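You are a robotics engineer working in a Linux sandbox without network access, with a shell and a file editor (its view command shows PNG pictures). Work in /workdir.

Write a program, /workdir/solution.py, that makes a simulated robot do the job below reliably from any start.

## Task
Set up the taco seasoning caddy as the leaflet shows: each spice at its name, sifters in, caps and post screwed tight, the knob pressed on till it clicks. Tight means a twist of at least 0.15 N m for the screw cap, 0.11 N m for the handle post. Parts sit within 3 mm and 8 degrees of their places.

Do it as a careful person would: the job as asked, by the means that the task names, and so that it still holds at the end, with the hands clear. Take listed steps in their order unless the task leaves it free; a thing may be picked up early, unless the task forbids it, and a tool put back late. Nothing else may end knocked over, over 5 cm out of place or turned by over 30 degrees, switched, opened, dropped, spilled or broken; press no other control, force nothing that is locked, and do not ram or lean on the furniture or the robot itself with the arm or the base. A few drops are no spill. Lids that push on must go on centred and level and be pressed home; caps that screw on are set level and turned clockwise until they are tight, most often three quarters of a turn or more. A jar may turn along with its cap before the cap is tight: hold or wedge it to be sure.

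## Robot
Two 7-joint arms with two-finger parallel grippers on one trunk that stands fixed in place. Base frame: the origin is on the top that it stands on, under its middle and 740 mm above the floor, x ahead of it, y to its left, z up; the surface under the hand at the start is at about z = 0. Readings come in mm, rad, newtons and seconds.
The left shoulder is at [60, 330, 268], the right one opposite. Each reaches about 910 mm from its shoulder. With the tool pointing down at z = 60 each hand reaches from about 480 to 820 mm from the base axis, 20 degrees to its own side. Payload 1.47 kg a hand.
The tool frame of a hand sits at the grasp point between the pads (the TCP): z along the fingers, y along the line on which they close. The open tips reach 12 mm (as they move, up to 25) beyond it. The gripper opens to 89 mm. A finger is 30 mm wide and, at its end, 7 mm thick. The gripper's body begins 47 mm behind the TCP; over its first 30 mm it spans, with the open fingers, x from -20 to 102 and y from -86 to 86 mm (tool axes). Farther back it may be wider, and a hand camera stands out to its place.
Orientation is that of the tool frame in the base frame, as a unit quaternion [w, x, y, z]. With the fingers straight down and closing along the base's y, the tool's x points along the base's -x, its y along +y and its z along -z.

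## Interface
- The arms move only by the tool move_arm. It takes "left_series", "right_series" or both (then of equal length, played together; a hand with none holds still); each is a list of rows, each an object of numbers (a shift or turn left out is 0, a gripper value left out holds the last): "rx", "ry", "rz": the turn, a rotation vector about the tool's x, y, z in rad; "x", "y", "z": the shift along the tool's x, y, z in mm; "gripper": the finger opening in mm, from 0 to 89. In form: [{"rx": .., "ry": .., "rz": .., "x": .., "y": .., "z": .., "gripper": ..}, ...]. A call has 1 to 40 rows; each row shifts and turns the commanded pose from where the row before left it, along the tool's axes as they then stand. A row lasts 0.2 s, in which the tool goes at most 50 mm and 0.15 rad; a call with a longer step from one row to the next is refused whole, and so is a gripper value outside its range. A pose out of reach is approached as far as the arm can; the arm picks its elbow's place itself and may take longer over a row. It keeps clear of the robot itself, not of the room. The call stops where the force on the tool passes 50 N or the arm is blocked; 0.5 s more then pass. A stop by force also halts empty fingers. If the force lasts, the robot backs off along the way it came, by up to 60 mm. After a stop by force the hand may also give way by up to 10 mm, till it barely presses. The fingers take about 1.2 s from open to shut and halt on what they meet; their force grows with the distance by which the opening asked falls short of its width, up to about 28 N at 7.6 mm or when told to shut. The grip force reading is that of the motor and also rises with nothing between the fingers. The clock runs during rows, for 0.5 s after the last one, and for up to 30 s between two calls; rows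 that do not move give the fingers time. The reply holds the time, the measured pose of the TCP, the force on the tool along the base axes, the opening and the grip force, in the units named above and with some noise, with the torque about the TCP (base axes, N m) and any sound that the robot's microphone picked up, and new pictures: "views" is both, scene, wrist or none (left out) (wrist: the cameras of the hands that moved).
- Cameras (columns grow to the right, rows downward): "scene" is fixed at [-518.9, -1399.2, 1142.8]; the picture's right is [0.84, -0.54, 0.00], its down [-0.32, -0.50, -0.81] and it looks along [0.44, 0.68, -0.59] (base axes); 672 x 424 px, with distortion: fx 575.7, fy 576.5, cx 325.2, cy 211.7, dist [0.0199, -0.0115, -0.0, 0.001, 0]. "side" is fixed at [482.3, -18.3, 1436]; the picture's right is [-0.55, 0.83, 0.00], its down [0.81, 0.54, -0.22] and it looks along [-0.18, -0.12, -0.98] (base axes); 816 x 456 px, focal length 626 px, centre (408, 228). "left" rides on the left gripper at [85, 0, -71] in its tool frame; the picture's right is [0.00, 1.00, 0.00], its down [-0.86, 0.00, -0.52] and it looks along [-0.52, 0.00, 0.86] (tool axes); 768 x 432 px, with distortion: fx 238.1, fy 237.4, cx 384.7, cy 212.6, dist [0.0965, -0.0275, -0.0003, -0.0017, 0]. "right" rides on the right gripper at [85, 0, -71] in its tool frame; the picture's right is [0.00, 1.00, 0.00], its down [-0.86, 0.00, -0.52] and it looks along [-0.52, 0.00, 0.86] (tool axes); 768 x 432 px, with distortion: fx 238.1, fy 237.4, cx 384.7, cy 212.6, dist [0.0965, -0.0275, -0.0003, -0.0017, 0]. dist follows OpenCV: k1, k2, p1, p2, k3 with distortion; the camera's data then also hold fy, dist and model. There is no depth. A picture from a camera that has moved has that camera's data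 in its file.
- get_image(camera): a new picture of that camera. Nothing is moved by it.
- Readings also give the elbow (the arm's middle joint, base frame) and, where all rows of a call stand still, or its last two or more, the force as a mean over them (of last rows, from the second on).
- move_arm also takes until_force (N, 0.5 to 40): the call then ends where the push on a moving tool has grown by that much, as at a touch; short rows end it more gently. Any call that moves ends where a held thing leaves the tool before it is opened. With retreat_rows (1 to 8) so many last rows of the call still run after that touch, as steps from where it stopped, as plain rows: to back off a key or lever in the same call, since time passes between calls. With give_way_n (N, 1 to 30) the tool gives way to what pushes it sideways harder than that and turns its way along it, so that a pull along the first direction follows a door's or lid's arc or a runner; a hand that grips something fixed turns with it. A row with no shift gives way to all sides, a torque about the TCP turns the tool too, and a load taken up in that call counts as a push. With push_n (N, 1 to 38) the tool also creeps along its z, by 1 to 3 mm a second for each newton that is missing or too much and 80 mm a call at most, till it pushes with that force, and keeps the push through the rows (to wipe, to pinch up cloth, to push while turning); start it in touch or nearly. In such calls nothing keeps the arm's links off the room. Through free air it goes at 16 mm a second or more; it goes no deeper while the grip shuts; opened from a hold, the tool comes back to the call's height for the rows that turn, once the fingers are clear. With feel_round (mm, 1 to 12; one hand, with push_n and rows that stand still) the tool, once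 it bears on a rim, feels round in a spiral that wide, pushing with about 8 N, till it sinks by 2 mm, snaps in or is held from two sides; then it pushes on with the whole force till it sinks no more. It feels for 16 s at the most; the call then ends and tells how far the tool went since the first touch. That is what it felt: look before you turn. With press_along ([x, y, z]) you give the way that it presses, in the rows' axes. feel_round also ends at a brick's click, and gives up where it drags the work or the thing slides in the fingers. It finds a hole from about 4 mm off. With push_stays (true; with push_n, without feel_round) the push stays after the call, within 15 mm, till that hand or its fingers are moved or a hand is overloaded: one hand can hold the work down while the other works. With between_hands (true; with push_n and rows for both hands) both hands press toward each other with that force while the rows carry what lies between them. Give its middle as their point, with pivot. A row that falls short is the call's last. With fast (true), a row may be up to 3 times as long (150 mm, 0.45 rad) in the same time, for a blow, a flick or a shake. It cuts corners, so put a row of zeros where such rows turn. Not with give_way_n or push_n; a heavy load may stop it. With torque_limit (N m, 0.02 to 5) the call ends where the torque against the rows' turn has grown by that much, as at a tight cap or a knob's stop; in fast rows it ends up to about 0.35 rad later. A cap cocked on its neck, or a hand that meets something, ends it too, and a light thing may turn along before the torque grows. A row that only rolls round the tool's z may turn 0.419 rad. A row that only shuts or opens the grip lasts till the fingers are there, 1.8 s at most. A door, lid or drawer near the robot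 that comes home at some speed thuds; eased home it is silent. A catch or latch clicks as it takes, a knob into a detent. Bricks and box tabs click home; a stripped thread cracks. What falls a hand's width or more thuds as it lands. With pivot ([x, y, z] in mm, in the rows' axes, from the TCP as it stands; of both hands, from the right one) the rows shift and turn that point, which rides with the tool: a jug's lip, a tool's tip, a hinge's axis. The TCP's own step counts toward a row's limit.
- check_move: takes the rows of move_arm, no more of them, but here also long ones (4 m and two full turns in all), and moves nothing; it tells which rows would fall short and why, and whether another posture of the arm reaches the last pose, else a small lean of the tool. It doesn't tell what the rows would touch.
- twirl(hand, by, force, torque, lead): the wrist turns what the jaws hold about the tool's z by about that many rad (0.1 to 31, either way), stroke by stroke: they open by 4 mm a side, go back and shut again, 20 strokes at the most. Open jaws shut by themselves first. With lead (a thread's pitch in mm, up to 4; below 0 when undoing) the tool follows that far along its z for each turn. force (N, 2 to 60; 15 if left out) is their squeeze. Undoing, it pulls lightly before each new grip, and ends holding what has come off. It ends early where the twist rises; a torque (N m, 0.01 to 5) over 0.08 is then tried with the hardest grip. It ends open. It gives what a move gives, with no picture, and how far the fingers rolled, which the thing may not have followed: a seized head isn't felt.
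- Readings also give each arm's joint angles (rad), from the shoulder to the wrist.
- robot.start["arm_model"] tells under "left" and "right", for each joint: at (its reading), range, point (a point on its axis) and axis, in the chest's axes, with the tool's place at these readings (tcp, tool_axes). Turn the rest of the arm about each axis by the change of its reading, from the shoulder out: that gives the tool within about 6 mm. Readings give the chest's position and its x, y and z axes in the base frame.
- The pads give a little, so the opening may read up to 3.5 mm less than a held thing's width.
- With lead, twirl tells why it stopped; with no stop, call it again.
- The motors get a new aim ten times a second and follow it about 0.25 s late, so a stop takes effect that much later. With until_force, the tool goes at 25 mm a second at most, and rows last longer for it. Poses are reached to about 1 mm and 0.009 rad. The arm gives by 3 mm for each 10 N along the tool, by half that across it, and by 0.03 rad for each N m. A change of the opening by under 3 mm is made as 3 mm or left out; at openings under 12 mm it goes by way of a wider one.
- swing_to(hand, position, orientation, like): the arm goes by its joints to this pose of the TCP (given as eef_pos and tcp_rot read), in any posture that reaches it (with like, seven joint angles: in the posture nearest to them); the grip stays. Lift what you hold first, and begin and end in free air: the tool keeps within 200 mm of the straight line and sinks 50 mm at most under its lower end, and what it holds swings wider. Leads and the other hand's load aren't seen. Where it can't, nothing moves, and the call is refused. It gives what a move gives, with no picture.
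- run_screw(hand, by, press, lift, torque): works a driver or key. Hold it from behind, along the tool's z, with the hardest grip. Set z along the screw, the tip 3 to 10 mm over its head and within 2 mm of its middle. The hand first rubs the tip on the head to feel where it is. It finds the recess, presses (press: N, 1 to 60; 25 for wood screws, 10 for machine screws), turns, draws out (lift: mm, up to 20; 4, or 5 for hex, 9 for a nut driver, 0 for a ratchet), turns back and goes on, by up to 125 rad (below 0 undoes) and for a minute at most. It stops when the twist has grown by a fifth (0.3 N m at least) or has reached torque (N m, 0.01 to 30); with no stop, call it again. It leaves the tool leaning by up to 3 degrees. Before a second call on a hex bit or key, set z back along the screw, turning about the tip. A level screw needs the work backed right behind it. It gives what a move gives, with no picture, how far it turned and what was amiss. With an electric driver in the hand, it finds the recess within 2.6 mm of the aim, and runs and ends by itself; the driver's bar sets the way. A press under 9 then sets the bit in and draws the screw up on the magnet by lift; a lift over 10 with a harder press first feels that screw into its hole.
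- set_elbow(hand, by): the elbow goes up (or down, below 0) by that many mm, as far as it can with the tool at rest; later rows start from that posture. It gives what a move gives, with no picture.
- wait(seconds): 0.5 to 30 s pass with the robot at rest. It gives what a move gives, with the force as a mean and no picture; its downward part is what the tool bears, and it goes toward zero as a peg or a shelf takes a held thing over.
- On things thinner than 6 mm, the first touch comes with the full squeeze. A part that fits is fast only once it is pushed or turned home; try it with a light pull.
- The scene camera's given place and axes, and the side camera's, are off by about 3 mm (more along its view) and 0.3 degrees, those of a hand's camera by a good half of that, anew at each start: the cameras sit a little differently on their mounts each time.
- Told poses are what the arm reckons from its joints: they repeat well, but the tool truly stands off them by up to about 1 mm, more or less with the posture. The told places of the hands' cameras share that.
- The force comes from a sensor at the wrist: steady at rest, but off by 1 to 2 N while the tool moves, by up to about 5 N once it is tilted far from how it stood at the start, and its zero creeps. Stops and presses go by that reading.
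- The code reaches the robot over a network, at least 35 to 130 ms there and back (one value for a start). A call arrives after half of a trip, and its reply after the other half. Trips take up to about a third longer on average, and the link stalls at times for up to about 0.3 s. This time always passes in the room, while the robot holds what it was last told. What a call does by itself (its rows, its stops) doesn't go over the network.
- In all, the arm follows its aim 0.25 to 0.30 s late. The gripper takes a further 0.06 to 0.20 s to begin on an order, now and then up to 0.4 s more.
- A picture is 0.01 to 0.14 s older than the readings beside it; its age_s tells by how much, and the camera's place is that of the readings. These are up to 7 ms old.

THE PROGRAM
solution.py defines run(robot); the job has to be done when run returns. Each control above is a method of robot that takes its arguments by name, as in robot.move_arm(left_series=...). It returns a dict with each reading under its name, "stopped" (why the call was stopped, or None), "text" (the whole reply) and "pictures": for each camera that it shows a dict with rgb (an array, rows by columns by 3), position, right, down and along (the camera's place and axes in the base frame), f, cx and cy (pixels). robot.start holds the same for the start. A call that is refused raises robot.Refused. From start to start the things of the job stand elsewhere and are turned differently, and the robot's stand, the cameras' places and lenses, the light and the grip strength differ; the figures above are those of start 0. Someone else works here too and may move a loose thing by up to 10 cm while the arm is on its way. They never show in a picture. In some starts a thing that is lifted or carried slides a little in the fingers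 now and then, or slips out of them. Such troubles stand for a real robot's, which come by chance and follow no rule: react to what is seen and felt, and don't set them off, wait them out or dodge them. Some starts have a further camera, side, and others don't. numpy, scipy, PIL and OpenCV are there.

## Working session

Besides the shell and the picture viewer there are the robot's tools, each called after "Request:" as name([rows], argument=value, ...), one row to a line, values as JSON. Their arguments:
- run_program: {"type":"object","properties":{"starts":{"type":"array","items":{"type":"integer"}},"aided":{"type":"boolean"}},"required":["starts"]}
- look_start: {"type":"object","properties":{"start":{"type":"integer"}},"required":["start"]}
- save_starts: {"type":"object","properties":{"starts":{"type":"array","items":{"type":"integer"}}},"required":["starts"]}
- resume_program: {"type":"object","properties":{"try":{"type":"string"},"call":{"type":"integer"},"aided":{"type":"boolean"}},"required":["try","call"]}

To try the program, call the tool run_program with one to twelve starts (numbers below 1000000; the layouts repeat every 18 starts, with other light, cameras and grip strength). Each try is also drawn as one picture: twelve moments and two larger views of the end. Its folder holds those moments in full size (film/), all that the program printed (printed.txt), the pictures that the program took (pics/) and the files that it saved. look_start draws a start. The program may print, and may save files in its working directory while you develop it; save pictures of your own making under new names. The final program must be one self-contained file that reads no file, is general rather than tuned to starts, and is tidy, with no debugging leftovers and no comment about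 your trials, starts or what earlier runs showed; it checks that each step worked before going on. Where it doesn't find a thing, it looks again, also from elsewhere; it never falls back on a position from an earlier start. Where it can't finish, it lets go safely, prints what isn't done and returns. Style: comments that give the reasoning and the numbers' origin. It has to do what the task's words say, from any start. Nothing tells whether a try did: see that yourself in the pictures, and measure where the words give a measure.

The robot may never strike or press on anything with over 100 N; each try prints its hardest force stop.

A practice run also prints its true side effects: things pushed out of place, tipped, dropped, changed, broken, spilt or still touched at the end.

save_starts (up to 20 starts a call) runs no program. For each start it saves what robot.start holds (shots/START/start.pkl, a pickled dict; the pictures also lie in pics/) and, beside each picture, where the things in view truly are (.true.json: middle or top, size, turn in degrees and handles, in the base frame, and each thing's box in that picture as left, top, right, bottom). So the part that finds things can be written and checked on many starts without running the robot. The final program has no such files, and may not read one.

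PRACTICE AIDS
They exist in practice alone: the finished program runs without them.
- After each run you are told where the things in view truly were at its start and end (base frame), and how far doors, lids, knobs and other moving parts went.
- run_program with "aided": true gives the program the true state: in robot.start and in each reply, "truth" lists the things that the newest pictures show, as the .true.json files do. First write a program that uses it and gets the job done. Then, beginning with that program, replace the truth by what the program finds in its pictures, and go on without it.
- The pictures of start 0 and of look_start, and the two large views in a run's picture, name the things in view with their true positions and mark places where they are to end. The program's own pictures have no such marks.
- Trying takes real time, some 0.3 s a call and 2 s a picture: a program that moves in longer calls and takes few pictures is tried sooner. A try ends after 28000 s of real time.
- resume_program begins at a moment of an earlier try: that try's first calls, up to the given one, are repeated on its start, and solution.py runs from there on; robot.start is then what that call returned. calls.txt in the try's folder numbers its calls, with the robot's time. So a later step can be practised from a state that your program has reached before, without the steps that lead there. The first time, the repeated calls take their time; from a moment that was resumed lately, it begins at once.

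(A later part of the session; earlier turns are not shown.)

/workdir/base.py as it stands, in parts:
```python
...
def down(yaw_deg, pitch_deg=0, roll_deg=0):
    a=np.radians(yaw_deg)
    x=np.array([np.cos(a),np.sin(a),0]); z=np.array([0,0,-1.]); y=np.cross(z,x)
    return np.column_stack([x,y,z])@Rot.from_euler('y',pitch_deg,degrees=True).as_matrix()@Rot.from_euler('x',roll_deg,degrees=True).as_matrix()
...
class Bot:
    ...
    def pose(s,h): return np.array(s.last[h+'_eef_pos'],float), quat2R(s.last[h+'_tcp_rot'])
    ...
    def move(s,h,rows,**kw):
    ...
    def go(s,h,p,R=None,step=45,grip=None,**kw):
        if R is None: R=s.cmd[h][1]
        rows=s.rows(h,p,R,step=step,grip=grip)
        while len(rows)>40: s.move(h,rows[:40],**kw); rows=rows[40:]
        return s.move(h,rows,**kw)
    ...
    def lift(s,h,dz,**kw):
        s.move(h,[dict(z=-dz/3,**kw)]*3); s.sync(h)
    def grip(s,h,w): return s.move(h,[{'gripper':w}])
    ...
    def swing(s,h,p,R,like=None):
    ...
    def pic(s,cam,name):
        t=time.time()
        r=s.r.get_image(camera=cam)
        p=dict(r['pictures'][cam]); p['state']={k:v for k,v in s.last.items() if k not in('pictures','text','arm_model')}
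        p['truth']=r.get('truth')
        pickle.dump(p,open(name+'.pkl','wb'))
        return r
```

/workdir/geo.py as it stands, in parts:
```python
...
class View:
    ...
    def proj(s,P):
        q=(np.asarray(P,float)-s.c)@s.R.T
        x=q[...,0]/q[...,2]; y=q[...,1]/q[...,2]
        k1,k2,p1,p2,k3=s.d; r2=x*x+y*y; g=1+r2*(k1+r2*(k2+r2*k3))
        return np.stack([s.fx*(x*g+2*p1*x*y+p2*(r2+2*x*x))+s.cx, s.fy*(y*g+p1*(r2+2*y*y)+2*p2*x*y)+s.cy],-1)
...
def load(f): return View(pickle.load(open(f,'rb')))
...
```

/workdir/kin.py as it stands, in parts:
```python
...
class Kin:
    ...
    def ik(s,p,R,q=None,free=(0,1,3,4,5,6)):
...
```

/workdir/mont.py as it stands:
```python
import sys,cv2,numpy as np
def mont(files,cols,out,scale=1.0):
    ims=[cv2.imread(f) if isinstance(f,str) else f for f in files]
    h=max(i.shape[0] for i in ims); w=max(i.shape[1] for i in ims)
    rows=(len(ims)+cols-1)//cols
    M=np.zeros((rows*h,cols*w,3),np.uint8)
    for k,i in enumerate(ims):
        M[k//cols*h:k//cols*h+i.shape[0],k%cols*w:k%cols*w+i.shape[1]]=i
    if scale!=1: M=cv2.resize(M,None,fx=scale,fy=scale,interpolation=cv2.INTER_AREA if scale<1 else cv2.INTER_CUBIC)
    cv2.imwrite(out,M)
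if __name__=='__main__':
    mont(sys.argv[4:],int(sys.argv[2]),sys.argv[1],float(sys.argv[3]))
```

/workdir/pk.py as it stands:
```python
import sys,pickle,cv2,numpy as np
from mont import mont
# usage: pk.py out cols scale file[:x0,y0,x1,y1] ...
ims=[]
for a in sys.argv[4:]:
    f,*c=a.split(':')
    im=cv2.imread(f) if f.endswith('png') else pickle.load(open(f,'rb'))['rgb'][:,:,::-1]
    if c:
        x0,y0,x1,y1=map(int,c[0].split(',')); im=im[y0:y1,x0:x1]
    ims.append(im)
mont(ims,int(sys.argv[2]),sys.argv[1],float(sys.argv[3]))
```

Request:
run_program(starts=[0,1,3,7], aided=true)

```text
start 0: the program ran to its end; ended at 64 s after 48 calls; force stops 0; side effects: none; picture: runs/010_start0/film.png
truly, at the start (base frame, mm): chilli shaker middle [532.0, 62.0, 21.0], turned 170.0 degrees; cumin shaker middle [270.0, 140.0, 48.0], turned -93.0 degrees; paprika shaker middle [161.0, 12.0, 41.0], turned -120.0 degrees; garlic shaker middle [164.0, 117.0, 41.0], turned 19.0 degrees; oregano shaker middle [478.0, -7.0, 48.0], turned -153.0 degrees; sifter insert middle [173.0, -367.0, 7.0], turned 26.0 degrees; sifter insert middle [175.0, -441.0, 7.0], turned 113.0 degrees; sifter insert middle [283.0, -555.0, 14.0], turned 20.0 degrees; sifter insert middle [310.0, -351.0, 14.0], turned 84.0 degrees; sifter insert middle [317.0, -465.0, 14.0], turned -90.0 degrees; screw cap middle [383.0, -390.0, 19.0], turned -90.0 degrees; screw cap middle [420.0, -470.0, 19.0], turned 120.0 degrees; screw cap middle [355.0, -590.0, 16.0], turned 57.0 degrees; screw cap middle [448.0, -390.0, 19.0], turned -90.0 degrees; screw cap middle [492.0, -460.0, 17.0], turned -176.0 degrees; handle post middle [440.0, 140.0, 76.0], turned -90.0 degrees
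truly, at the end (base frame, mm): chilli shaker middle [532.0, 62.0, 21.0], turned 170.0 degrees; cumin shaker middle [270.0, 140.0, 48.0], turned -93.0 degrees; paprika shaker middle [161.0, 12.0, 41.0], turned -120.0 degrees; garlic shaker middle [164.0, 117.0, 41.0], turned 19.0 degrees; oregano shaker middle [478.0, -7.0, 48.0], turned -153.0 degrees; sifter insert middle [173.0, -367.0, 7.0], turned 26.0 degrees; sifter insert middle [175.0, -441.0, 7.0], turned 113.0 degrees; sifter insert middle [283.0, -555.0, 14.0], turned 20.0 degrees; sifter insert middle [310.0, -351.0, 14.0], turned 84.0 degrees; sifter insert middle [317.0, -465.0, 14.0], turned -90.0 degrees; screw cap middle [383.0, -390.0, 19.0], turned -90.0 degrees; screw cap middle [420.0, -470.0, 19.0], turned 120.0 degrees; screw cap middle [355.0, -590.0, 16.0], turned 57.0 degrees; screw cap middle [448.0, -390.0, 19.0], turned -90.0 degrees; screw cap middle [492.0, -460.0, 17.0], turned -176.0 degrees; handle post middle [440.0, 140.0, 76.0], turned -90.0 degrees
8, 0.056, 2.393, 0.412, 1.401, -2.45] [-0.72 -0.25  0.    2.39  0.4   1.4  -2.44]
[2.0s] t=42.3 right n=4  pos=[340.5, -316.8, 205.5] yaw=89.9 e=[ 0.5 -0.5  0.2] [-0.1 -0.1 -0.1] F=[-0.4, 0.4, 0.8] T=[-0.09, -0.06, -0.04] w=88.9 gf=0.1 
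[-0.656, -0.552, 0.272, 2.627, 0.641, 1.361, -2.248] [-0.35 -0.54  0.    2.64  0.53  1.28 -2.14]
[2.3s] t=43.7 right n=4  pos=[340.1, -176.6, 205.2] yaw=89.8 e=[ 0.1 -0.3 -0.1] [-0.3  0.1 -0.1] F=[-0.5, 0.8, 0.2] T=[-0.09, -0.07, -0.04] w=88.9 gf=0.1 
[-0.449, -0.698, 0.536, 2.69, 0.929, 1.272, -1.974] [ 0.18 -0.6   0.    2.73  0.64  1.01 -1.74]
[1.7s] t=45.2 right n=4  pos=[340.6, -36.6, 205.4] yaw=89.9 e=[ 0.6 -0.3  0.1] [-0.1  0.1 -0.1] F=[-1.0, 0.2, 0.4] T=[-0.03, -0.14, -0.07] w=88.9 gf=0.1 
[-0.353, -0.609, 0.876, 2.552, 1.141, 1.072, -1.717] [ 0.65 -0.38  0.    2.61  0.7   0.69 -1.42]
[3.0s] t=48.4 right n=9  pos=[329.4, -30.5, 240.1] yaw=149.9 e=[-0.6 -0.5  0.1] [-0.  -0.  -0.1] F=[0.2, -0.2, 0.1] T=[0.03, 0.03, 0.0] w=88.9 gf=0.0 
[-0.377, -0.518, 1.049, 2.225, 0.475, 1.232, -2.176] [ 0.84 -0.23  0.    2.25 -0.    1.12 -1.78]
[2.3s] t=50.8 right n=5  pos=[331.0, -229.7, 241.0] yaw=149.9 e=[1.  0.3 1. ] [ 0.   0.1 -0.1] F=[0.0, 0.3, -0.1] T=[-0.05, 0.0, -0.01] w=88.9 gf=0.0 
[-0.316, -0.77, 0.538, 2.553, 0.38, 1.302, -2.634] [ 0.35 -0.65  0.    2.58 -0.    1.22 -2.26]
[1.6s] t=52.4 right n=5  pos=[330.4, -430.4, 240.7] yaw=129.8 e=[ 0.4 -0.4  0.7] [ 0.3 -0.2 -0.2] F=[0.4, 0.2, 0.4] T=[-0.04, 0.06, -0.01] w=88.9 gf=0.1 
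[-0.635, -0.672, 0.227, 2.573, 0.157, 1.23, -2.775] [-0.35 -0.65  0.    2.58 -0.    1.22 -2.62]
[4.4s] t=57.2 right n=17  pos=[400.2, -480.3, 229.9] yaw=-0.2 e=[ 0.2 -0.3 -0.1] [-0.  -0.  -0.2] F=[0.1, -0.2, 0.1] T=[0.04, 0.01, -0.01] w=88.9 gf=0.1 
[-1.218, -0.443, 0.716, 2.356, 0.314, 1.148, -0.682] [-0.42 -0.33  0.    2.37 -0.    1.1  -0.42]
[2.6s] t=59.0 right n=5  pos=[399.8, -280.1, 230.5] yaw=-0.2 e=[-0.2 -0.1  0.5] [-0.1 -0.  -0.2] F=[0.0, -0.4, -0.4] T=[0.06, 0.01, 0.0] w=88.9 gf=0.0 
[-0.932, -0.74, 0.888, 2.416, 0.572, 1.297, -0.365] [ 0.15 -0.43  0.    2.45 -0.    1.12  0.15]
[2.2s] t=61.4 right n=5  pos=[400.7, -81.5, 230.2] yaw=-0.2 e=[ 0.7 -1.5  0.2] [-0.  -0.  -0.2] F=[0.3, -0.3, 0.2] T=[0.04, 0.05, 0.01] w=88.9 gf=0.1 
[-0.897, -0.766, 1.236, 2.154, 0.733, 1.363, 0.044] [ 0.63 -0.16  0.    2.21 -0.    1.09  0.63]
[4.0s] t=64.4 right n=11  pos=[299.6, -562.2, 279.4] yaw=-29.8 e=[-0.4 -2.2 -0.6] [0.  0.1 0.2] F=[0.3, 0.0, 0.1] T=[0.0, 0.07, -0.01] w=88.9 gf=0.1 
wall 1798743583.7952716

start 1: the program ran to its end; ended at 62 s after 48 calls; force stops 0; side effects: none; picture: runs/010_start1/film.png
truly, at the start (base frame, mm): chilli shaker middle [385.0, 330.0, 48.0], turned -1.0 degrees; cumin shaker middle [170.0, 336.0, 41.0], turned 104.0 degrees; paprika shaker middle [307.0, 157.0, 48.0], turned -170.0 degrees; garlic shaker middle [193.0, 184.0, 44.0], turned 26.0 degrees; oregano shaker middle [454.0, 268.0, 48.0], turned -153.0 degrees; sifter insert middle [228.0, -186.0, 14.0], turned -177.0 degrees; sifter insert middle [173.0, -168.0, 7.0], turned -23.0 degrees; sifter insert middle [287.0, -325.0, 14.0], turned -115.0 degrees; sifter insert middle [317.0, -190.0, 14.0], turned -90.0 degrees; sifter insert middle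 [294.0, -258.0, 14.0], turned 33.0 degrees; screw cap middle [383.0, -190.0, 19.0], turned -90.0 degrees; screw cap middle [383.0, -265.0, 19.0], turned -90.0 degrees; screw cap middle [383.0, -340.0, 19.0], turned -90.0 degrees; screw cap middle [481.0, -179.0, 19.0], turned 9.0 degrees; screw cap middle [448.0, -265.0, 19.0], turned -90.0 degrees; handle post middle [440.0, 340.0, 76.0], turned -90.0 degrees
truly, at the end (base frame, mm): chilli shaker middle [385.0, 330.0, 48.0], turned -1.0 degrees; cumin shaker middle [170.0, 336.0, 41.0], turned 104.0 degrees; paprika shaker middle [307.0, 157.0, 48.0], turned -170.0 degrees; garlic shaker middle [193.0, 184.0, 44.0], turned 26.0 degrees; oregano shaker middle [454.0, 268.0, 48.0], turned -153.0 degrees; sifter insert middle [228.0, -186.0, 14.0], turned -177.0 degrees; sifter insert middle [173.0, -168.0, 7.0], turned -23.0 degrees; sifter insert middle [287.0, -325.0, 14.0], turned -115.0 degrees; sifter insert middle [317.0, -190.0, 14.0], turned -90.0 degrees; sifter insert middle [294.0, -258.0, 14.0], turned 33.0 degrees; screw cap middle [383.0, -190.0, 19.0], turned -90.0 degrees; screw cap middle [383.0, -265.0, 19.0], turned -90.0 degrees; screw cap middle [383.0, -340.0, 19.0], turned -90.0 degrees; screw cap middle [481.0, -179.0, 19.0], turned 9.0 degrees; screw cap middle [448.0, -265.0, 19.0], turned -90.0 degrees; handle post middle [440.0, 340.0, 76.0], turned -90.0 degrees
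-0.255, 0.127, 2.386, 0.428, 1.412, -2.468] [-0.72 -0.25  0.    2.39  0.4   1.4  -2.44]
[1.4s] t=38.6 right n=4  pos=[340.0, -316.0, 205.0] yaw=90.1 e=[ 0.   0.3 -0.3] [-0.1  0.1  0.1] F=[-0.2, -0.1, 0.0] T=[0.0, 0.0, -0.02] w=88.8 gf=0.1 
[-0.653, -0.552, 0.271, 2.628, 0.639, 1.361, -2.248] [-0.35 -0.53  0.    2.64  0.53  1.28 -2.14]
[1.5s] t=40.3 right n=4  pos=[339.3, -176.2, 205.4] yaw=90.1 e=[-0.7  0.1  0.1] [-0.1  0.1  0.1] F=[-0.3, 0.0, -0.4] T=[0.04, -0.03, -0.04] w=88.8 gf=0.1 
[-0.44, -0.698, 0.531, 2.691, 0.929, 1.271, -1.977] [ 0.18 -0.6   0.    2.73  0.64  1.01 -1.74]
[2.1s] t=42.6 right n=4  pos=[340.4, -37.5, 205.5] yaw=90.0 e=[ 0.4 -1.2  0.2] [0.  0.1 0.1] F=[-0.4, 0.1, -0.3] T=[0.02, -0.03, -0.04] w=88.8 gf=0.1 
[-0.349, -0.607, 0.871, 2.553, 1.138, 1.07, -1.719] [ 0.65 -0.38  0.    2.61  0.7   0.69 -1.42]
[2.5s] t=45.9 right n=9  pos=[329.7, -30.1, 240.8] yaw=150.1 e=[-0.3 -0.1  0.8] [ 0.1 -0.   0.1] F=[-0.1, -0.1, 0.3] T=[0.03, -0.02, 0.0] w=88.8 gf=0.2 
[-0.375, -0.52, 1.047, 2.224, 0.475, 1.232, -2.18] [ 0.84 -0.23  0.    2.25  0.    1.12 -1.78]
[1.8s] t=47.5 right n=5  pos=[329.6, -230.1, 240.2] yaw=150.1 e=[-0.4 -0.1  0.2] [ 0.3 -0.1  0.1] F=[-0.2, 0.2, 0.3] T=[-0.03, -0.02, -0.01] w=88.8 gf=0.0 
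[-0.316, -0.778, 0.534, 2.562, 0.386, 1.3, -2.642] [ 0.35 -0.65  0.    2.58  0.    1.22 -2.26]
[3.2s] t=50.0 right n=5  pos=[330.6, -429.2, 240.2] yaw=130.1 e=[0.6 0.8 0.2] [-0.2 -0.2  0.1] F=[-0.2, -0.1, -0.2] T=[0.02, -0.02, 0.0] w=88.8 gf=0.0 
[-0.632, -0.674, 0.234, 2.574, 0.152, 1.229, -2.77] [-0.36 -0.65  0.    2.58  0.    1.22 -2.62]
[4.1s] t=54.9 right n=17  pos=[400.6, -480.5, 230.2] yaw=0.3 e=[ 0.6 -0.5  0.2] [0.1 0.1 0.3] F=[-0.3, -0.2, 0.0] T=[0.04, -0.02, 0.0] w=88.8 gf=0.1 
[-1.218, -0.44, 0.714, 2.353, 0.311, 1.152, -0.688] [-0.42 -0.33  0.    2.37  0.    1.1  -0.42]
[1.6s] t=56.6 right n=5  pos=[400.3, -279.6, 230.2] yaw=0.2 e=[0.3 0.4 0.2] [-0.1  0.1  0.2] F=[-0.3, 0.0, 0.0] T=[0.02, -0.04, 0.0] w=88.8 gf=0.1 
[-0.925, -0.728, 0.885, 2.412, 0.562, 1.293, -0.361] [ 0.15 -0.43  0.    2.45  0.    1.12  0.15]
[2.3s] t=58.5 right n=5  pos=[399.9, -79.7, 230.4] yaw=-0.1 e=[-0.1  0.3  0.4] [-0.  -0.  -0.1] F=[-0.4, -0.1, 0.3] T=[0.02, -0.06, 0.0] w=88.8 gf=0.1 
[-0.897, -0.766, 1.237, 2.15, 0.733, 1.365, 0.045] [ 0.63 -0.16  0.    2.21  0.    1.09  0.63]
[3.4s] t=62.1 right n=11  pos=[300.9, -559.4, 279.4] yaw=-29.9 e=[ 0.9  0.6 -0.6] [ 0.1 -0.   0.1] F=[-0.5, -0.2, 0.3] T=[0.04, -0.07, 0.02] w=88.8 gf=0.2 
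wall 1798743570.0427527

start 3: the program ran to its end; ended at 64 s after 48 calls; force stops 0; side effects: none; picture: runs/010_start3/film.png
truly, at the start (base frame, mm): chilli shaker middle [459.0, 248.0, 48.0], turned -32.0 degrees; cumin shaker middle [182.0, 318.0, 21.0], turned 131.0 degrees; paprika shaker middle [171.0, 189.0, 41.0], turned -128.0 degrees; garlic shaker middle [296.0, 252.0, 48.0], turned 171.0 degrees; oregano shaker middle [383.0, 253.0, 48.0], turned -104.0 degrees; sifter insert middle [245.0, -348.0, 14.0], turned -129.0 degrees; sifter insert middle [252.0, -265.0, 14.0], turned -90.0 degrees; sifter insert middle [182.0, -149.0, 7.0], turned -176.0 degrees; sifter insert middle [262.0, -162.0, 14.0], turned -33.0 degrees; sifter insert middle [309.0, -303.0, 14.0], turned 93.0 degrees; screw cap middle [383.0, -190.0, 19.0], turned -90.0 degrees; screw cap middle [383.0, -265.0, 19.0], turned -90.0 degrees; screw cap middle [372.0, -419.0, 12.0], turned 71.0 degrees; screw cap middle [476.0, -172.0, 19.0], turned -72.0 degrees; screw cap middle [457.0, -327.0, 19.0], turned 118.0 degrees; handle post middle [448.0, 347.0, 76.0], turned -91.0 degrees
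truly, at the end (base frame, mm): chilli shaker middle [459.0, 248.0, 48.0], turned -32.0 degrees; cumin shaker middle [182.0, 318.0, 21.0], turned 131.0 degrees; paprika shaker middle [171.0, 189.0, 41.0], turned -128.0 degrees; garlic shaker middle [296.0, 252.0, 48.0], turned 171.0 degrees; oregano shaker middle [383.0, 253.0, 48.0], turned -104.0 degrees; sifter insert middle [245.0, -348.0, 14.0], turned -129.0 degrees; sifter insert middle [252.0, -265.0, 14.0], turned -90.0 degrees; sifter insert middle [182.0, -149.0, 7.0], turned -176.0 degrees; sifter insert middle [262.0, -162.0, 14.0], turned -33.0 degrees; sifter insert middle [309.0, -303.0, 14.0], turned 93.0 degrees; screw cap middle [383.0, -190.0, 19.0], turned -90.0 degrees; screw cap middle [383.0, -265.0, 19.0], turned -90.0 degrees; screw cap middle [372.0, -419.0, 12.0], turned 71.0 degrees; screw cap middle [476.0, -172.0, 19.0], turned -72.0 degrees; screw cap middle [457.0, -327.0, 19.0], turned 118.0 degrees; handle post middle [448.0, 347.0, 76.0], turned -91.0 degrees
.0 
[-0.852, -0.257, 0.122, 2.388, 0.424, 1.412, -2.468] [-0.72 -0.25  0.    2.39  0.4   1.4  -2.44]
[2.2s] t=38.9 right n=4  pos=[339.8, -316.5, 204.9] yaw=90.0 e=[-0.2 -0.2 -0.4] [0.  0.1 0.1] F=[-0.2, 0.0, 0.1] T=[0.0, -0.04, -0.03] w=88.7 gf=0.0 
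[-0.649, -0.55, 0.265, 2.628, 0.637, 1.361, -2.248] [-0.35 -0.53  0.    2.64  0.53  1.28 -2.14]
[1.1s] t=40.4 right n=4  pos=[339.7, -176.2, 205.9] yaw=90.0 e=[-0.3  0.1  0.6] [-0.1  0.2  0.1] F=[-0.2, 0.2, 0.2] T=[-0.04, -0.03, -0.03] w=88.7 gf=0.0 
[-0.428, -0.691, 0.518, 2.69, 0.92, 1.264, -1.97] [ 0.18 -0.6   0.    2.73  0.64  1.01 -1.74]
[2.2s] t=42.7 right n=4  pos=[340.8, -37.1, 205.8] yaw=90.1 e=[ 0.8 -0.8  0.5] [0.1 0.1 0.1] F=[0.1, 0.2, 0.0] T=[-0.02, 0.01, 0.0] w=88.7 gf=0.0 
[-0.347, -0.606, 0.871, 2.552, 1.14, 1.07, -1.721] [ 0.65 -0.38  0.    2.61  0.7   0.69 -1.42]
[3.2s] t=46.0 right n=9  pos=[330.3, -30.5, 240.1] yaw=149.7 e=[ 0.3 -0.5  0.1] [ 0.1  0.1 -0.3] F=[-0.2, 0.2, -0.1] T=[-0.03, -0.03, 0.0] w=88.7 gf=0.3 
[-0.37, -0.51, 1.045, 2.224, 0.466, 1.227, -2.169] [ 0.84 -0.23  0.    2.24  0.    1.12 -1.78]
[1.5s] t=47.9 right n=5  pos=[329.8, -230.3, 240.2] yaw=149.9 e=[-0.2 -0.3  0.2] [ 0.1 -0.  -0.1] F=[-0.4, 0.2, 0.3] T=[-0.03, -0.05, 0.0] w=88.7 gf=0.0 
[-0.314, -0.777, 0.536, 2.56, 0.382, 1.3, -2.637] [ 0.35 -0.65  0.    2.58  0.    1.22 -2.26]
[2.5s] t=50.4 right n=5  pos=[330.8, -429.1, 240.0] yaw=129.9 e=[ 0.8  0.9 -0. ] [-0.2 -0.2 -0.1] F=[-0.4, 0.2, 0.5] T=[-0.03, -0.06, 0.0] w=88.7 gf=0.0 
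[-0.634, -0.675, 0.237, 2.576, 0.154, 1.225, -2.766] [-0.35 -0.65  0.    2.58  0.    1.22 -2.62]
[5.2s] t=55.5 right n=17  pos=[400.6, -479.9, 230.7] yaw=0.0 e=[0.6 0.1 0.7] [0.1 0.1 0. ] F=[-0.4, 0.3, 0.6] T=[-0.04, -0.05, 0.0] w=88.7 gf=0.0 
[-1.227, -0.445, 0.723, 2.353, 0.316, 1.155, -0.688] [-0.42 -0.33  0.    2.37  0.    1.1  -0.42]
[2.5s] t=58.0 right n=5  pos=[401.2, -281.0, 230.2] yaw=0.0 e=[ 1.2 -1.   0.2] [0.1 0.1 0. ] F=[-0.4, 0.2, 0.4] T=[-0.03, -0.04, 0.0] w=88.7 gf=0.0 
[-0.941, -0.735, 0.892, 2.41, 0.574, 1.299, -0.372] [ 0.15 -0.43  0.    2.45  0.    1.12  0.15]
[1.8s] t=59.8 right n=5  pos=[400.3, -80.3, 230.5] yaw=-0.0 e=[ 0.3 -0.3  0.5] [-0.1  0.1  0. ] F=[0.0, 0.3, 0.4] T=[-0.03, 0.0, -0.01] w=88.7 gf=0.1 
[-0.899, -0.761, 1.239, 2.149, 0.73, 1.365, 0.045] [ 0.63 -0.16  0.    2.2   0.    1.09  0.63]
[3.6s] t=63.5 right n=11  pos=[300.8, -558.9, 279.5] yaw=-29.9 e=[ 0.8  1.1 -0.5] [-0.1  0.1  0.1] F=[-0.1, 0.2, -0.1] T=[-0.02, -0.01, 0.0] w=88.7 gf=0.1 
wall 1798743579.043767

start 7: the program ran to its end; ended at 62 s after 48 calls; force stops 0; side effects: none; picture: runs/010_start7/film.png
truly, at the start (base frame, mm): chilli shaker middle [324.0, 392.0, 48.0], turned 112.0 degrees; cumin shaker middle [139.0, 411.0, 41.0], turned -173.0 degrees; paprika shaker middle [233.0, 353.0, 48.0], turned 13.0 degrees; garlic shaker middle [152.0, 237.0, 45.0], turned -102.0 degrees; oregano shaker middle [418.0, 309.0, 48.0], turned 39.0 degrees; sifter insert middle [191.0, -121.0, 14.0], turned -46.0 degrees; sifter insert middle [126.0, -154.0, 7.0], turned -118.0 degrees; sifter insert middle [202.0, -290.0, 14.0], turned -90.0 degrees; sifter insert middle [267.0, -140.0, 14.0], turned -90.0 degrees; sifter insert middle [263.0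, -244.0, 14.0], turned -94.0 degrees; screw cap middle [333.0, -140.0, 19.0], turned -90.0 degrees; screw cap middle [333.0, -215.0, 19.0], turned -90.0 degrees; screw cap middle [313.0, -366.0, 12.0], turned 80.0 degrees; screw cap middle [398.0, -140.0, 19.0], turned -90.0 degrees; screw cap middle [398.0, -215.0, 19.0], turned -90.0 degrees; handle post middle [390.0, 390.0, 76.0], turned -90.0 degrees
truly, at the end (base frame, mm): chilli shaker middle [324.0, 392.0, 48.0], turned 112.0 degrees; cumin shaker middle [139.0, 411.0, 41.0], turned -173.0 degrees; paprika shaker middle [233.0, 353.0, 48.0], turned 13.0 degrees; garlic shaker middle [152.0, 237.0, 45.0], turned -102.0 degrees; oregano shaker middle [418.0, 309.0, 48.0], turned 39.0 degrees; sifter insert middle [191.0, -121.0, 14.0], turned -46.0 degrees; sifter insert middle [126.0, -154.0, 7.0], turned -118.0 degrees; sifter insert middle [202.0, -290.0, 14.0], turned -90.0 degrees; sifter insert middle [267.0, -140.0, 14.0], turned -90.0 degrees; sifter insert middle [263.0, -244.0, 14.0], turned -94.0 degrees; screw cap middle [333.0, -140.0, 19.0], turned -90.0 degrees; screw cap middle [333.0, -215.0, 19.0], turned -90.0 degrees; screw cap middle [313.0, -366.0, 12.0], turned 80.0 degrees; screw cap middle [398.0, -140.0, 19.0], turned -90.0 degrees; screw cap middle [398.0, -215.0, 19.0], turned -90.0 degrees; handle post middle [390.0, 390.0, 76.0], turned -90.0 degrees
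 
[-0.789, -0.255, 0.065, 2.388, 0.414, 1.405, -2.454] [-0.72 -0.25  0.    2.39  0.4   1.4  -2.44]
[1.3s] t=39.7 right n=4  pos=[339.0, -316.1, 205.2] yaw=90.0 e=[-1.   0.2 -0.1] [-0.3  0.1  0. ] F=[-0.1, 0.0, 0.3] T=[-0.02, -0.01, -0.01] w=88.7 gf=0.1 
[-0.644, -0.555, 0.262, 2.63, 0.634, 1.36, -2.243] [-0.35 -0.54  0.    2.64  0.53  1.28 -2.14]
[1.5s] t=41.4 right n=4  pos=[339.8, -176.2, 205.0] yaw=90.1 e=[-0.2  0.1 -0.3] [-0.1  0.1  0.1] F=[0.0, 0.0, 0.3] T=[-0.02, 0.0, 0.0] w=88.7 gf=0.1 
[-0.445, -0.696, 0.534, 2.69, 0.929, 1.271, -1.977] [ 0.18 -0.6   0.    2.73  0.64  1.01 -1.74]
[3.0s] t=43.7 right n=4  pos=[340.8, -37.7, 205.7] yaw=89.9 e=[ 0.8 -1.4  0.4] [-0.1  0.1 -0.1] F=[-0.1, 0.1, 0.1] T=[-0.02, -0.01, -0.01] w=88.7 gf=0.0 
[-0.353, -0.609, 0.873, 2.552, 1.138, 1.073, -1.719] [ 0.65 -0.38  0.    2.61  0.7   0.69 -1.42]
[3.8s] t=47.0 right n=9  pos=[330.0, -30.0, 240.1] yaw=150.0 e=[-0.   0.   0.1] [-0. -0. -0.] F=[0.1, 0.0, 0.0] T=[0.0, 0.02, 0.0] w=88.7 gf=0.1 
[-0.372, -0.51, 1.047, 2.224, 0.466, 1.229, -2.171] [ 0.84 -0.23  0.    2.25 -0.    1.12 -1.78]
[1.7s] t=48.9 right n=5  pos=[330.0, -230.4, 240.5] yaw=150.0 e=[-0.  -0.4  0.5] [ 0.1  0.1 -0. ] F=[0.1, 0.1, 0.0] T=[-0.02, 0.02, 0.0] w=88.7 gf=0.0 
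[-0.316, -0.775, 0.534, 2.559, 0.382, 1.302, -2.639] [ 0.35 -0.65  0.    2.58 -0.    1.22 -2.26]
[2.2s] t=50.9 right n=5  pos=[329.6, -430.8, 240.3] yaw=129.9 e=[-0.4 -0.8  0.3] [ 0.3 -0.2 -0.1] F=[0.1, 0.1, 0.0] T=[-0.02, 0.01, 0.0] w=88.7 gf=0.1 
[-0.635, -0.674, 0.227, 2.574, 0.154, 1.23, -2.777] [-0.36 -0.65  0.    2.58 -0.    1.22 -2.62]
[4.0s] t=55.0 right n=17  pos=[400.0, -480.3, 229.9] yaw=0.0 e=[-0.  -0.3 -0.1] [0.2 0.1 0. ] F=[0.0, 0.1, 0.1] T=[-0.03, 0.0, 0.0] w=88.7 gf=0.0 
[-1.218, -0.442, 0.714, 2.354, 0.314, 1.152, -0.686] [-0.42 -0.33  0.    2.37 -0.    1.1  -0.42]
[2.2s] t=56.8 right n=5  pos=[399.6, -280.1, 229.8] yaw=0.0 e=[-0.4 -0.1 -0.2] [-0.2 -0.1 -0. ] F=[0.1, 0.1, 0.1] T=[-0.02, 0.02, -0.01] w=88.7 gf=0.1 
[-0.93, -0.742, 0.888, 2.417, 0.572, 1.295, -0.367] [ 0.15 -0.43  0.    2.45 -0.    1.12  0.15]
[1.6s] t=58.7 right n=5  pos=[400.1, -80.1, 230.1] yaw=0.0 e=[ 0.1 -0.1  0.1] [-0.1 -0.  -0. ] F=[0.2, 0.0, -0.2] T=[-0.01, 0.02, 0.0] w=88.7 gf=0.0 
[-0.895, -0.768, 1.237, 2.152, 0.733, 1.363, 0.044] [ 0.63 -0.16  0.    2.21 -0.    1.09  0.63]
[3.8s] t=61.7 right n=11  pos=[299.7, -560.9, 279.1] yaw=-29.8 e=[-0.3 -0.9 -0.9] [-0.1  0.   0.2] F=[0.1, 0.2, -0.1] T=[-0.04, 0.01, 0.0] w=88.7 gf=0.0 
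wall 1798743581.549556
```

```bash
cd /workdir
python3 pk.py tmp/m.png 3 0.85 runs/010_start0/left_{A1,A2,A3,A4,B0,B1,B2,C1,C2}.pkl
```

```text
(no output)
```

View /workdir/tmp/m.png

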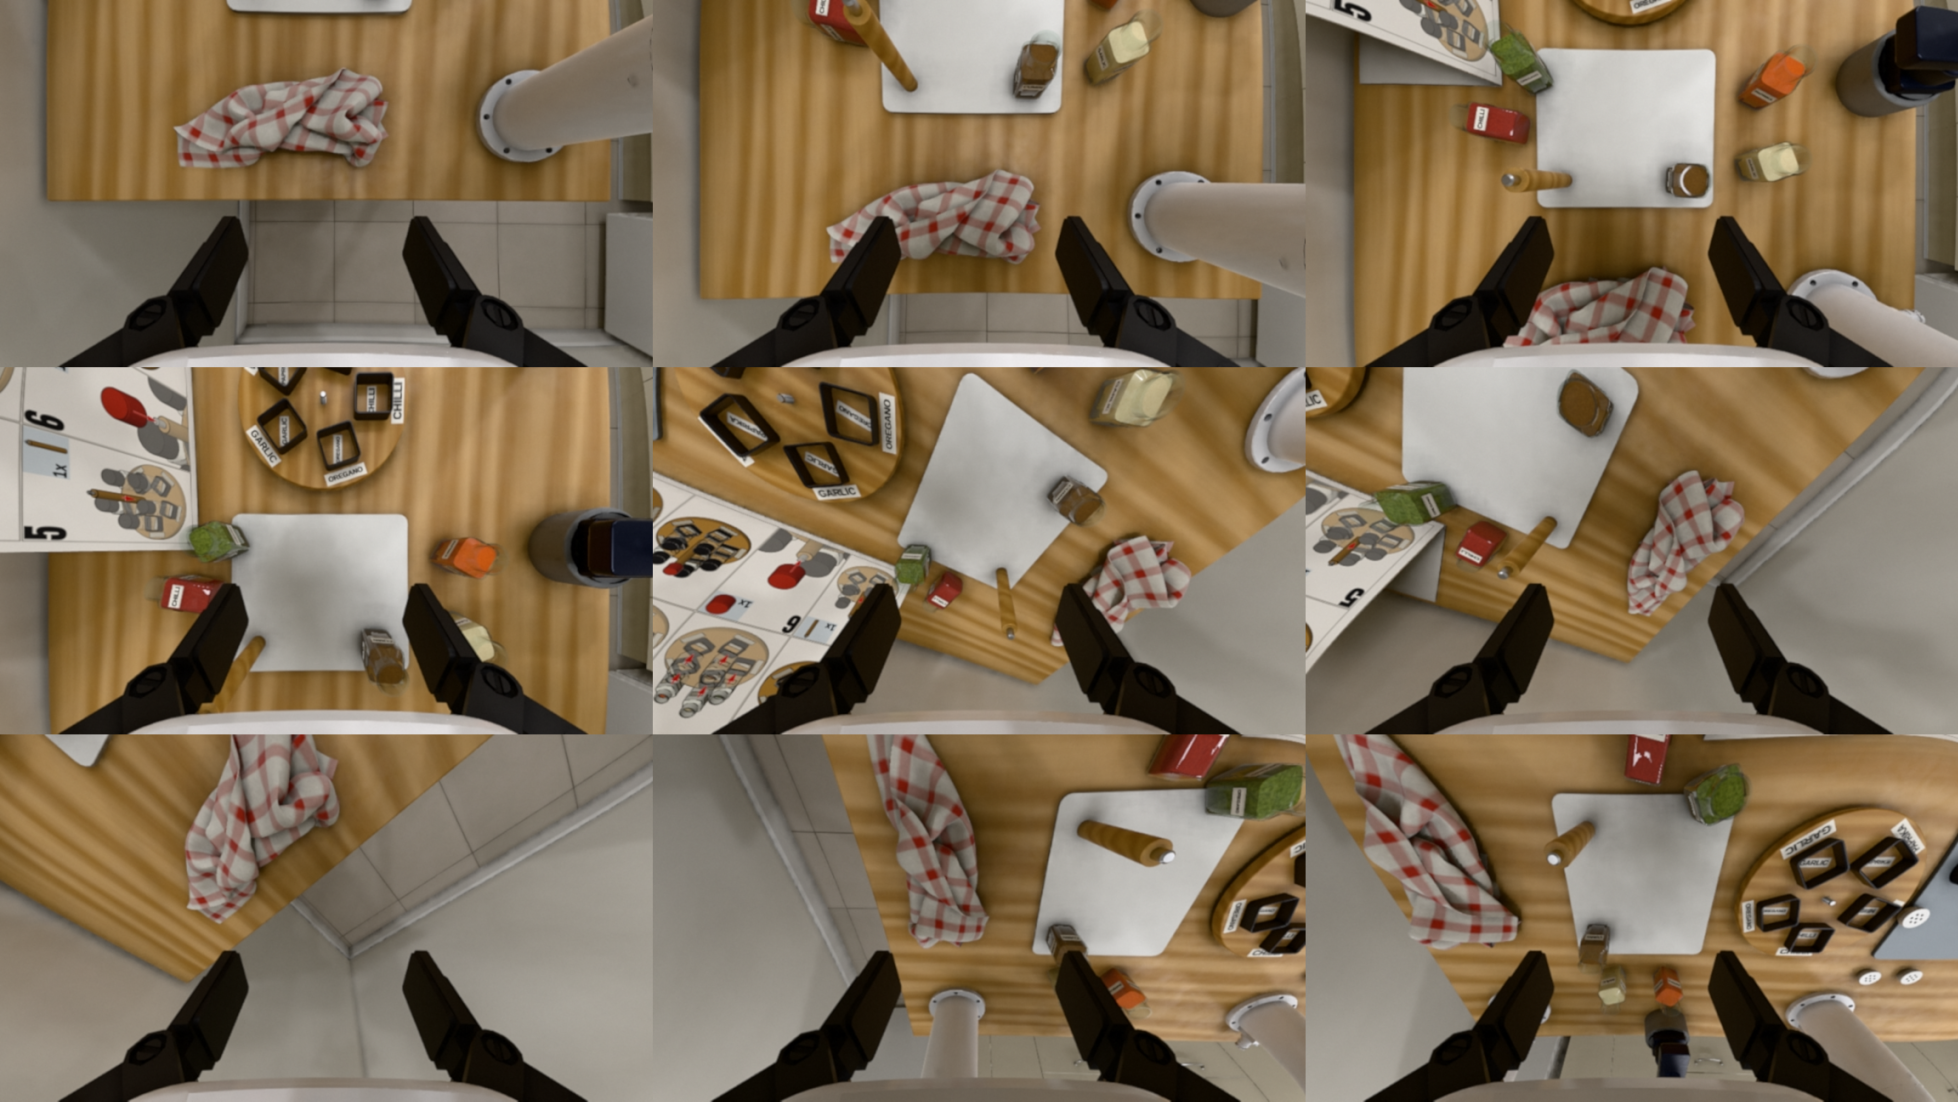

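```bash
cd /workdir; cat > tmp/crops.py <<'EOF'
import sys,glob; sys.path.insert(0,'/workdir')
from geo import *; from mont import mont
import json
def truth(i):
    out={}
    for f in glob.glob(f'shots/{i}/pics/*.true.json'):
        j=json.load(open(f)); j=j if isinstance(j,list) else j.get('things',j)
        for t in j: out[(t['name'],tuple(t['centre']))]=t
    return list(out.values())
def crop(v,P,half=70,size=240):
    # virtual camera looking straight at P
    d=np.array(P,float)-v.c; D=np.linalg.norm(d); d/=D
    r=np.cross(d,[0,0,1.]); r=r/np.linalg.norm(r) if np.linalg.norm(r)>0.05 else v.R[0]; u=np.cross(d,r)
    g=np.linspace(-half,half,size); Q=np.array(P)+g[None,:,None]*r+g[:,None,None]*u
    uv=v.proj(Q).astype(np.float32); return cv2.remap(v.rgb,uv[...,0],uv[...,1],cv2.INTER_CUBIC)[:,:,::-1]
if __name__=='__main__':
    ims=[]
    for i in (1,3,7):
        V=[load(f'runs/010_start{i}/left_{k}.pkl') for k in 'A0 A1 A2 A3 A4 B0 B1 B2'.split()]
        for t in sorted([t for t in truth(i) if 'shaker' in t['name']],key=lambda t:t['name']):
            P=np.array(t['centre']); uv=np.array([v.proj(P) for v in V]); sc=np.array([np.linalg.norm(v.c-P) for v in V])+1000*((uv[:,1]>240)|(uv[:,1]<25)|(np.abs(uv[:,0]-384)>350))
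            for k in np.argsort(sc)[:2]: ims.append(crop(V[k],P,60,190))
    mont(ims,10,'tmp/m.png')
EOF
python3 tmp/crops.py; python3 -c "
import json;print(json.load(open('/workdir/shots/3/pics/000_side.true.json')))" | cut -c1-900
```

```text
{'time_s': 0.0, 'things': [{'name': 'chilli shaker', 'centre': [459.0, 248.0, 48.0], 'size': [42.0, 42.0, 82.0], 'yaw': -32.0, 'tilt': 0, 'foot_top_z': [7.0, 89.0], 'box': [329, 88, 357, 119]}, {'name': 'cumin shaker', 'centre': [182.0, 318.0, 21.0], 'size': [42.0, 42.0, 82.0], 'yaw': 131.0, 'tilt': 90, 'foot_top_z': [0.0, 42.0], 'box': [192, 160, 229, 211]}, {'name': 'paprika shaker', 'centre': [171.0, 189.0, 41.0], 'size': [42.0, 42.0, 82.0], 'yaw': -128.0, 'tilt': 0, 'foot_top_z': [0.0, 82.0], 'box': [237, 213, 272, 251]}, {'name': 'garlic shaker', 'centre': [296.0, 252.0, 48.0], 'size': [42.0, 42.0, 82.0], 'yaw': 171.0, 'tilt': 0, 'foot_top_z': [7.0, 89.0], 'box': [261, 138, 297, 180]}, {'name': 'oregano shaker', 'centre': [383.0, 253.0, 48.0], 'size': [42.0, 42.0, 82.0], 'yaw': -104.0, 'tilt': 0, 'foot_top_z': [7.0, 89.0], 'box': [296, 119, 329, 146]}, {'name': 'sifter insert', 'cen
```

View /workdir/tmp/m.png

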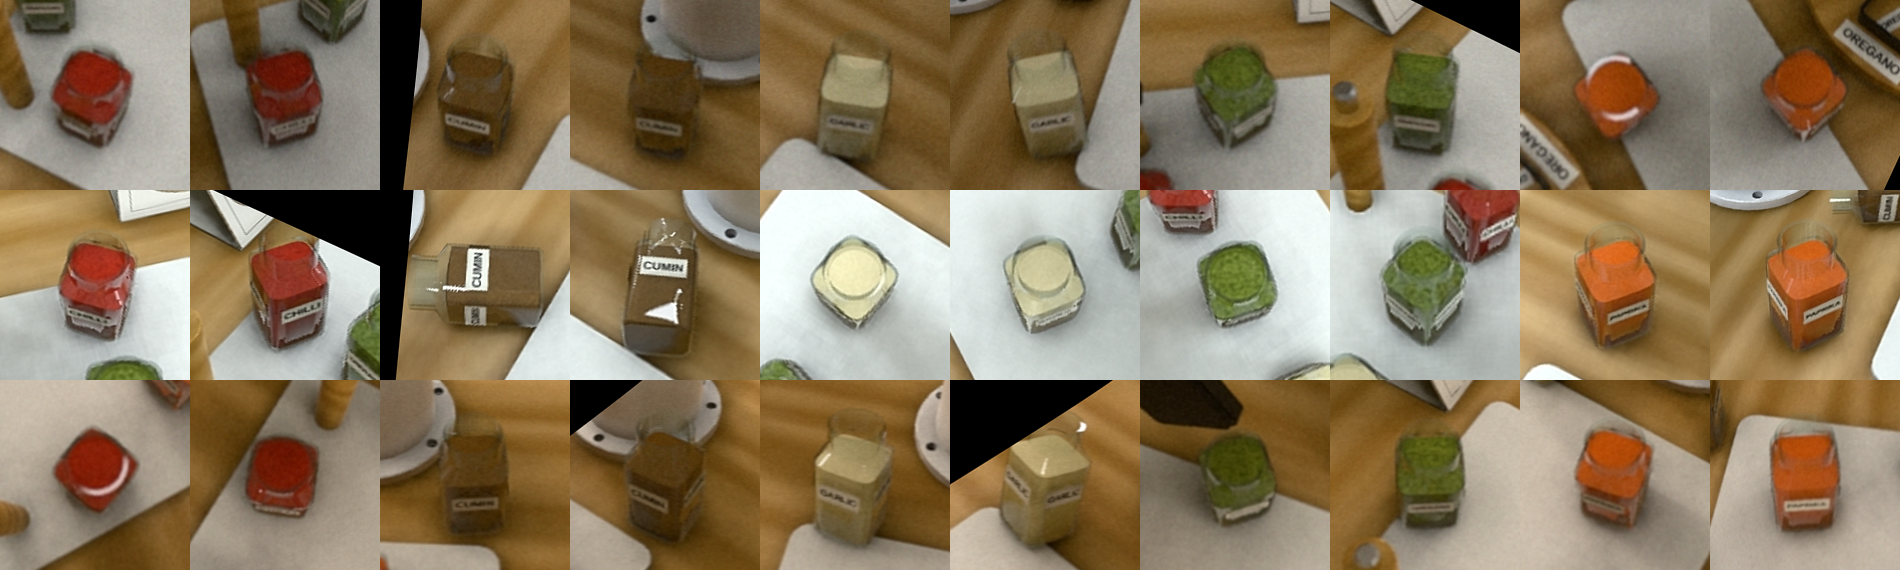

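```bash
cd /workdir; cat > exp.py <<'EOF'
def run(robot):
    sys.stdout=open('log.txt','w')
    start=int(os.getcwd().split('start')[-1])
    b=Bot(robot); K={h:Kin(robot.start,h) for h in('left','right')}
    for h,sg in(('left',1),('right',-1)):
        b.go(h,[340,sg*450,280])
    def to(h,p,R):
        p=np.array(p,float); q=K[h].ik(p,R); return b.swing(h,p,R,like=q)
    def tr(h,name,key):
        r=b.pic(h,name); print('   TRUTH',[(t['name'],t['centre'],t['yaw'],t['tilt'],t['foot_top_z']) for t in r['truth'] if any(k in t['name'] for k in key) and t['centre'][2]>50])
    def probe(h,c,R,z0,z1,offs,tag):
        for o in offs:
            p=np.array(c,float)+o
            b.go(h,[*p,z0],R); m0=b.pose(h)[0]
            b.go(h,[*p,z1],step=3,until_force=4)
            m=b.pose(h)[0]; print('RES',tag,o,'act',(m0[:2]-c).round(1),(m[:2]-c).round(1),'z',m[2],b.last[h+'_wrist_force'],b.last['stopped'] and b.last['stopped'][:30])
            b.go(h,[*p,z0],step=8)
    C=np.array([344,0.]); P=C+[-66,0]
    offs=[(0,0),(1,0),(-1,0),(2,0),(-2,0),(3,0),(-3,0),(4.5,0),(0,2),(0,-2),(0,3.5),(2,2)]
    if start in (6,):
        h='right'
        to(h,[490,-384,150],down(100)); b.go(h,[490,-384,60],grip=55); b.pic(h,'k0'); b.go(h,[490,-384,34]); b.grip(h,0); b.go(h,[490,-384,130]); b.pic(h,'k1')
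        b.go(h,[344,-130,130]); b.go(h,[200,0,130]); b.go(h,[200,0,25],step=4,until_force=3); b.grip(h,55); b.go(h,[200,0,200]); b.go(h,[340,-450,280])
        h='left'; R=down(-100)
        to(h,[200,0,150],R); b.go(h,[200,0,60],grip=55); b.pic(h,'k2');b.go(h,[200,0,34]); b.grip(h,0); b.go(h,[200,0,210]); b.go(h,[458,345,210]); b.pic(h,'k3')
        probe(h,np.array([458,345.]),R,186,165,offs,'knob')
        b.go(h,[458,345,186]); b.go(h,[458,345,160],step=3,until_force=4)
        for f in (6,12,20,30,37):
            b.move(h,[{}]*5,push_n=f,give_way_n=2)
            if 'click' in b.last['text']: break
        print(b.last['text'])
        b.pic(h,'k4'); b.move(h,[{'z':-3}]*2); b.grip(h,55); b.lift(h,60); b.pic(h,'k5'); tr(h,'end',['post'])
        return
    h='left'; R=down(-85-90)
    to(h,[364,345,200],R); b.go(h,[364,345,69],grip=60); b.grip(h,0); b.go(h,[364,345,190]); b.pic(h,'j1')
    R=down(-90); b.go(h,[*P,190],R); b.go(h,[*P,110]); tr(h,'j2',['chilli'])
    if start==24: probe(h,P,R,104,88,offs,'jar')
    if start==24:
        b.go(h,[*(P+[3,0]),104]); b.go(h,[*(P+[3,0]),90],step=3,until_force=3); b.move(h,[{}]*5,push_n=8,feel_round=5); print(b.last['text'])
    else:
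        b.go(h,[*P,104]); b.go(h,[*P,80],step=3,until_force=5)
    b.grip(h,60); b.lift(h,90); tr(h,'j3',['chilli'])
    if start==24: return
    b.go(h,[340,450,280]); h='right'; R=down(110)
    if start==42:
        to(h,[299,-203,150],R); b.go(h,[299,-203,39.5],grip=50); b.grip(h,0); b.go(h,[299,-203,160]); b.pic(h,'s1'); b.go(h,[*P,160]); b.go(h,[*P,142]); tr(h,'s2',['sift'])
        probe(h,P,R,140,126,offs,'sifter')
    if start==60:
        to(h,[383,-190,150],R); b.go(h,[383,-190,38],grip=60); b.grip(h,0); b.go(h,[383,-190,160]); b.pic(h,'c1'); b.go(h,[*P,160]); b.go(h,[*P,142]); tr(h,'c2',['cap'])
        probe(h,P,R,139,120,offs,'cap')
    b.go(h,[*P,140]); b.go(h,[*P,120],step=3,until_force=4); b.grip(h,60); b.lift(h,60); tr(h,'end',['cap','sift','chilli'])
EOF
cat kin.py base.py exp.py > solution.py
```

```text
(no output)
```

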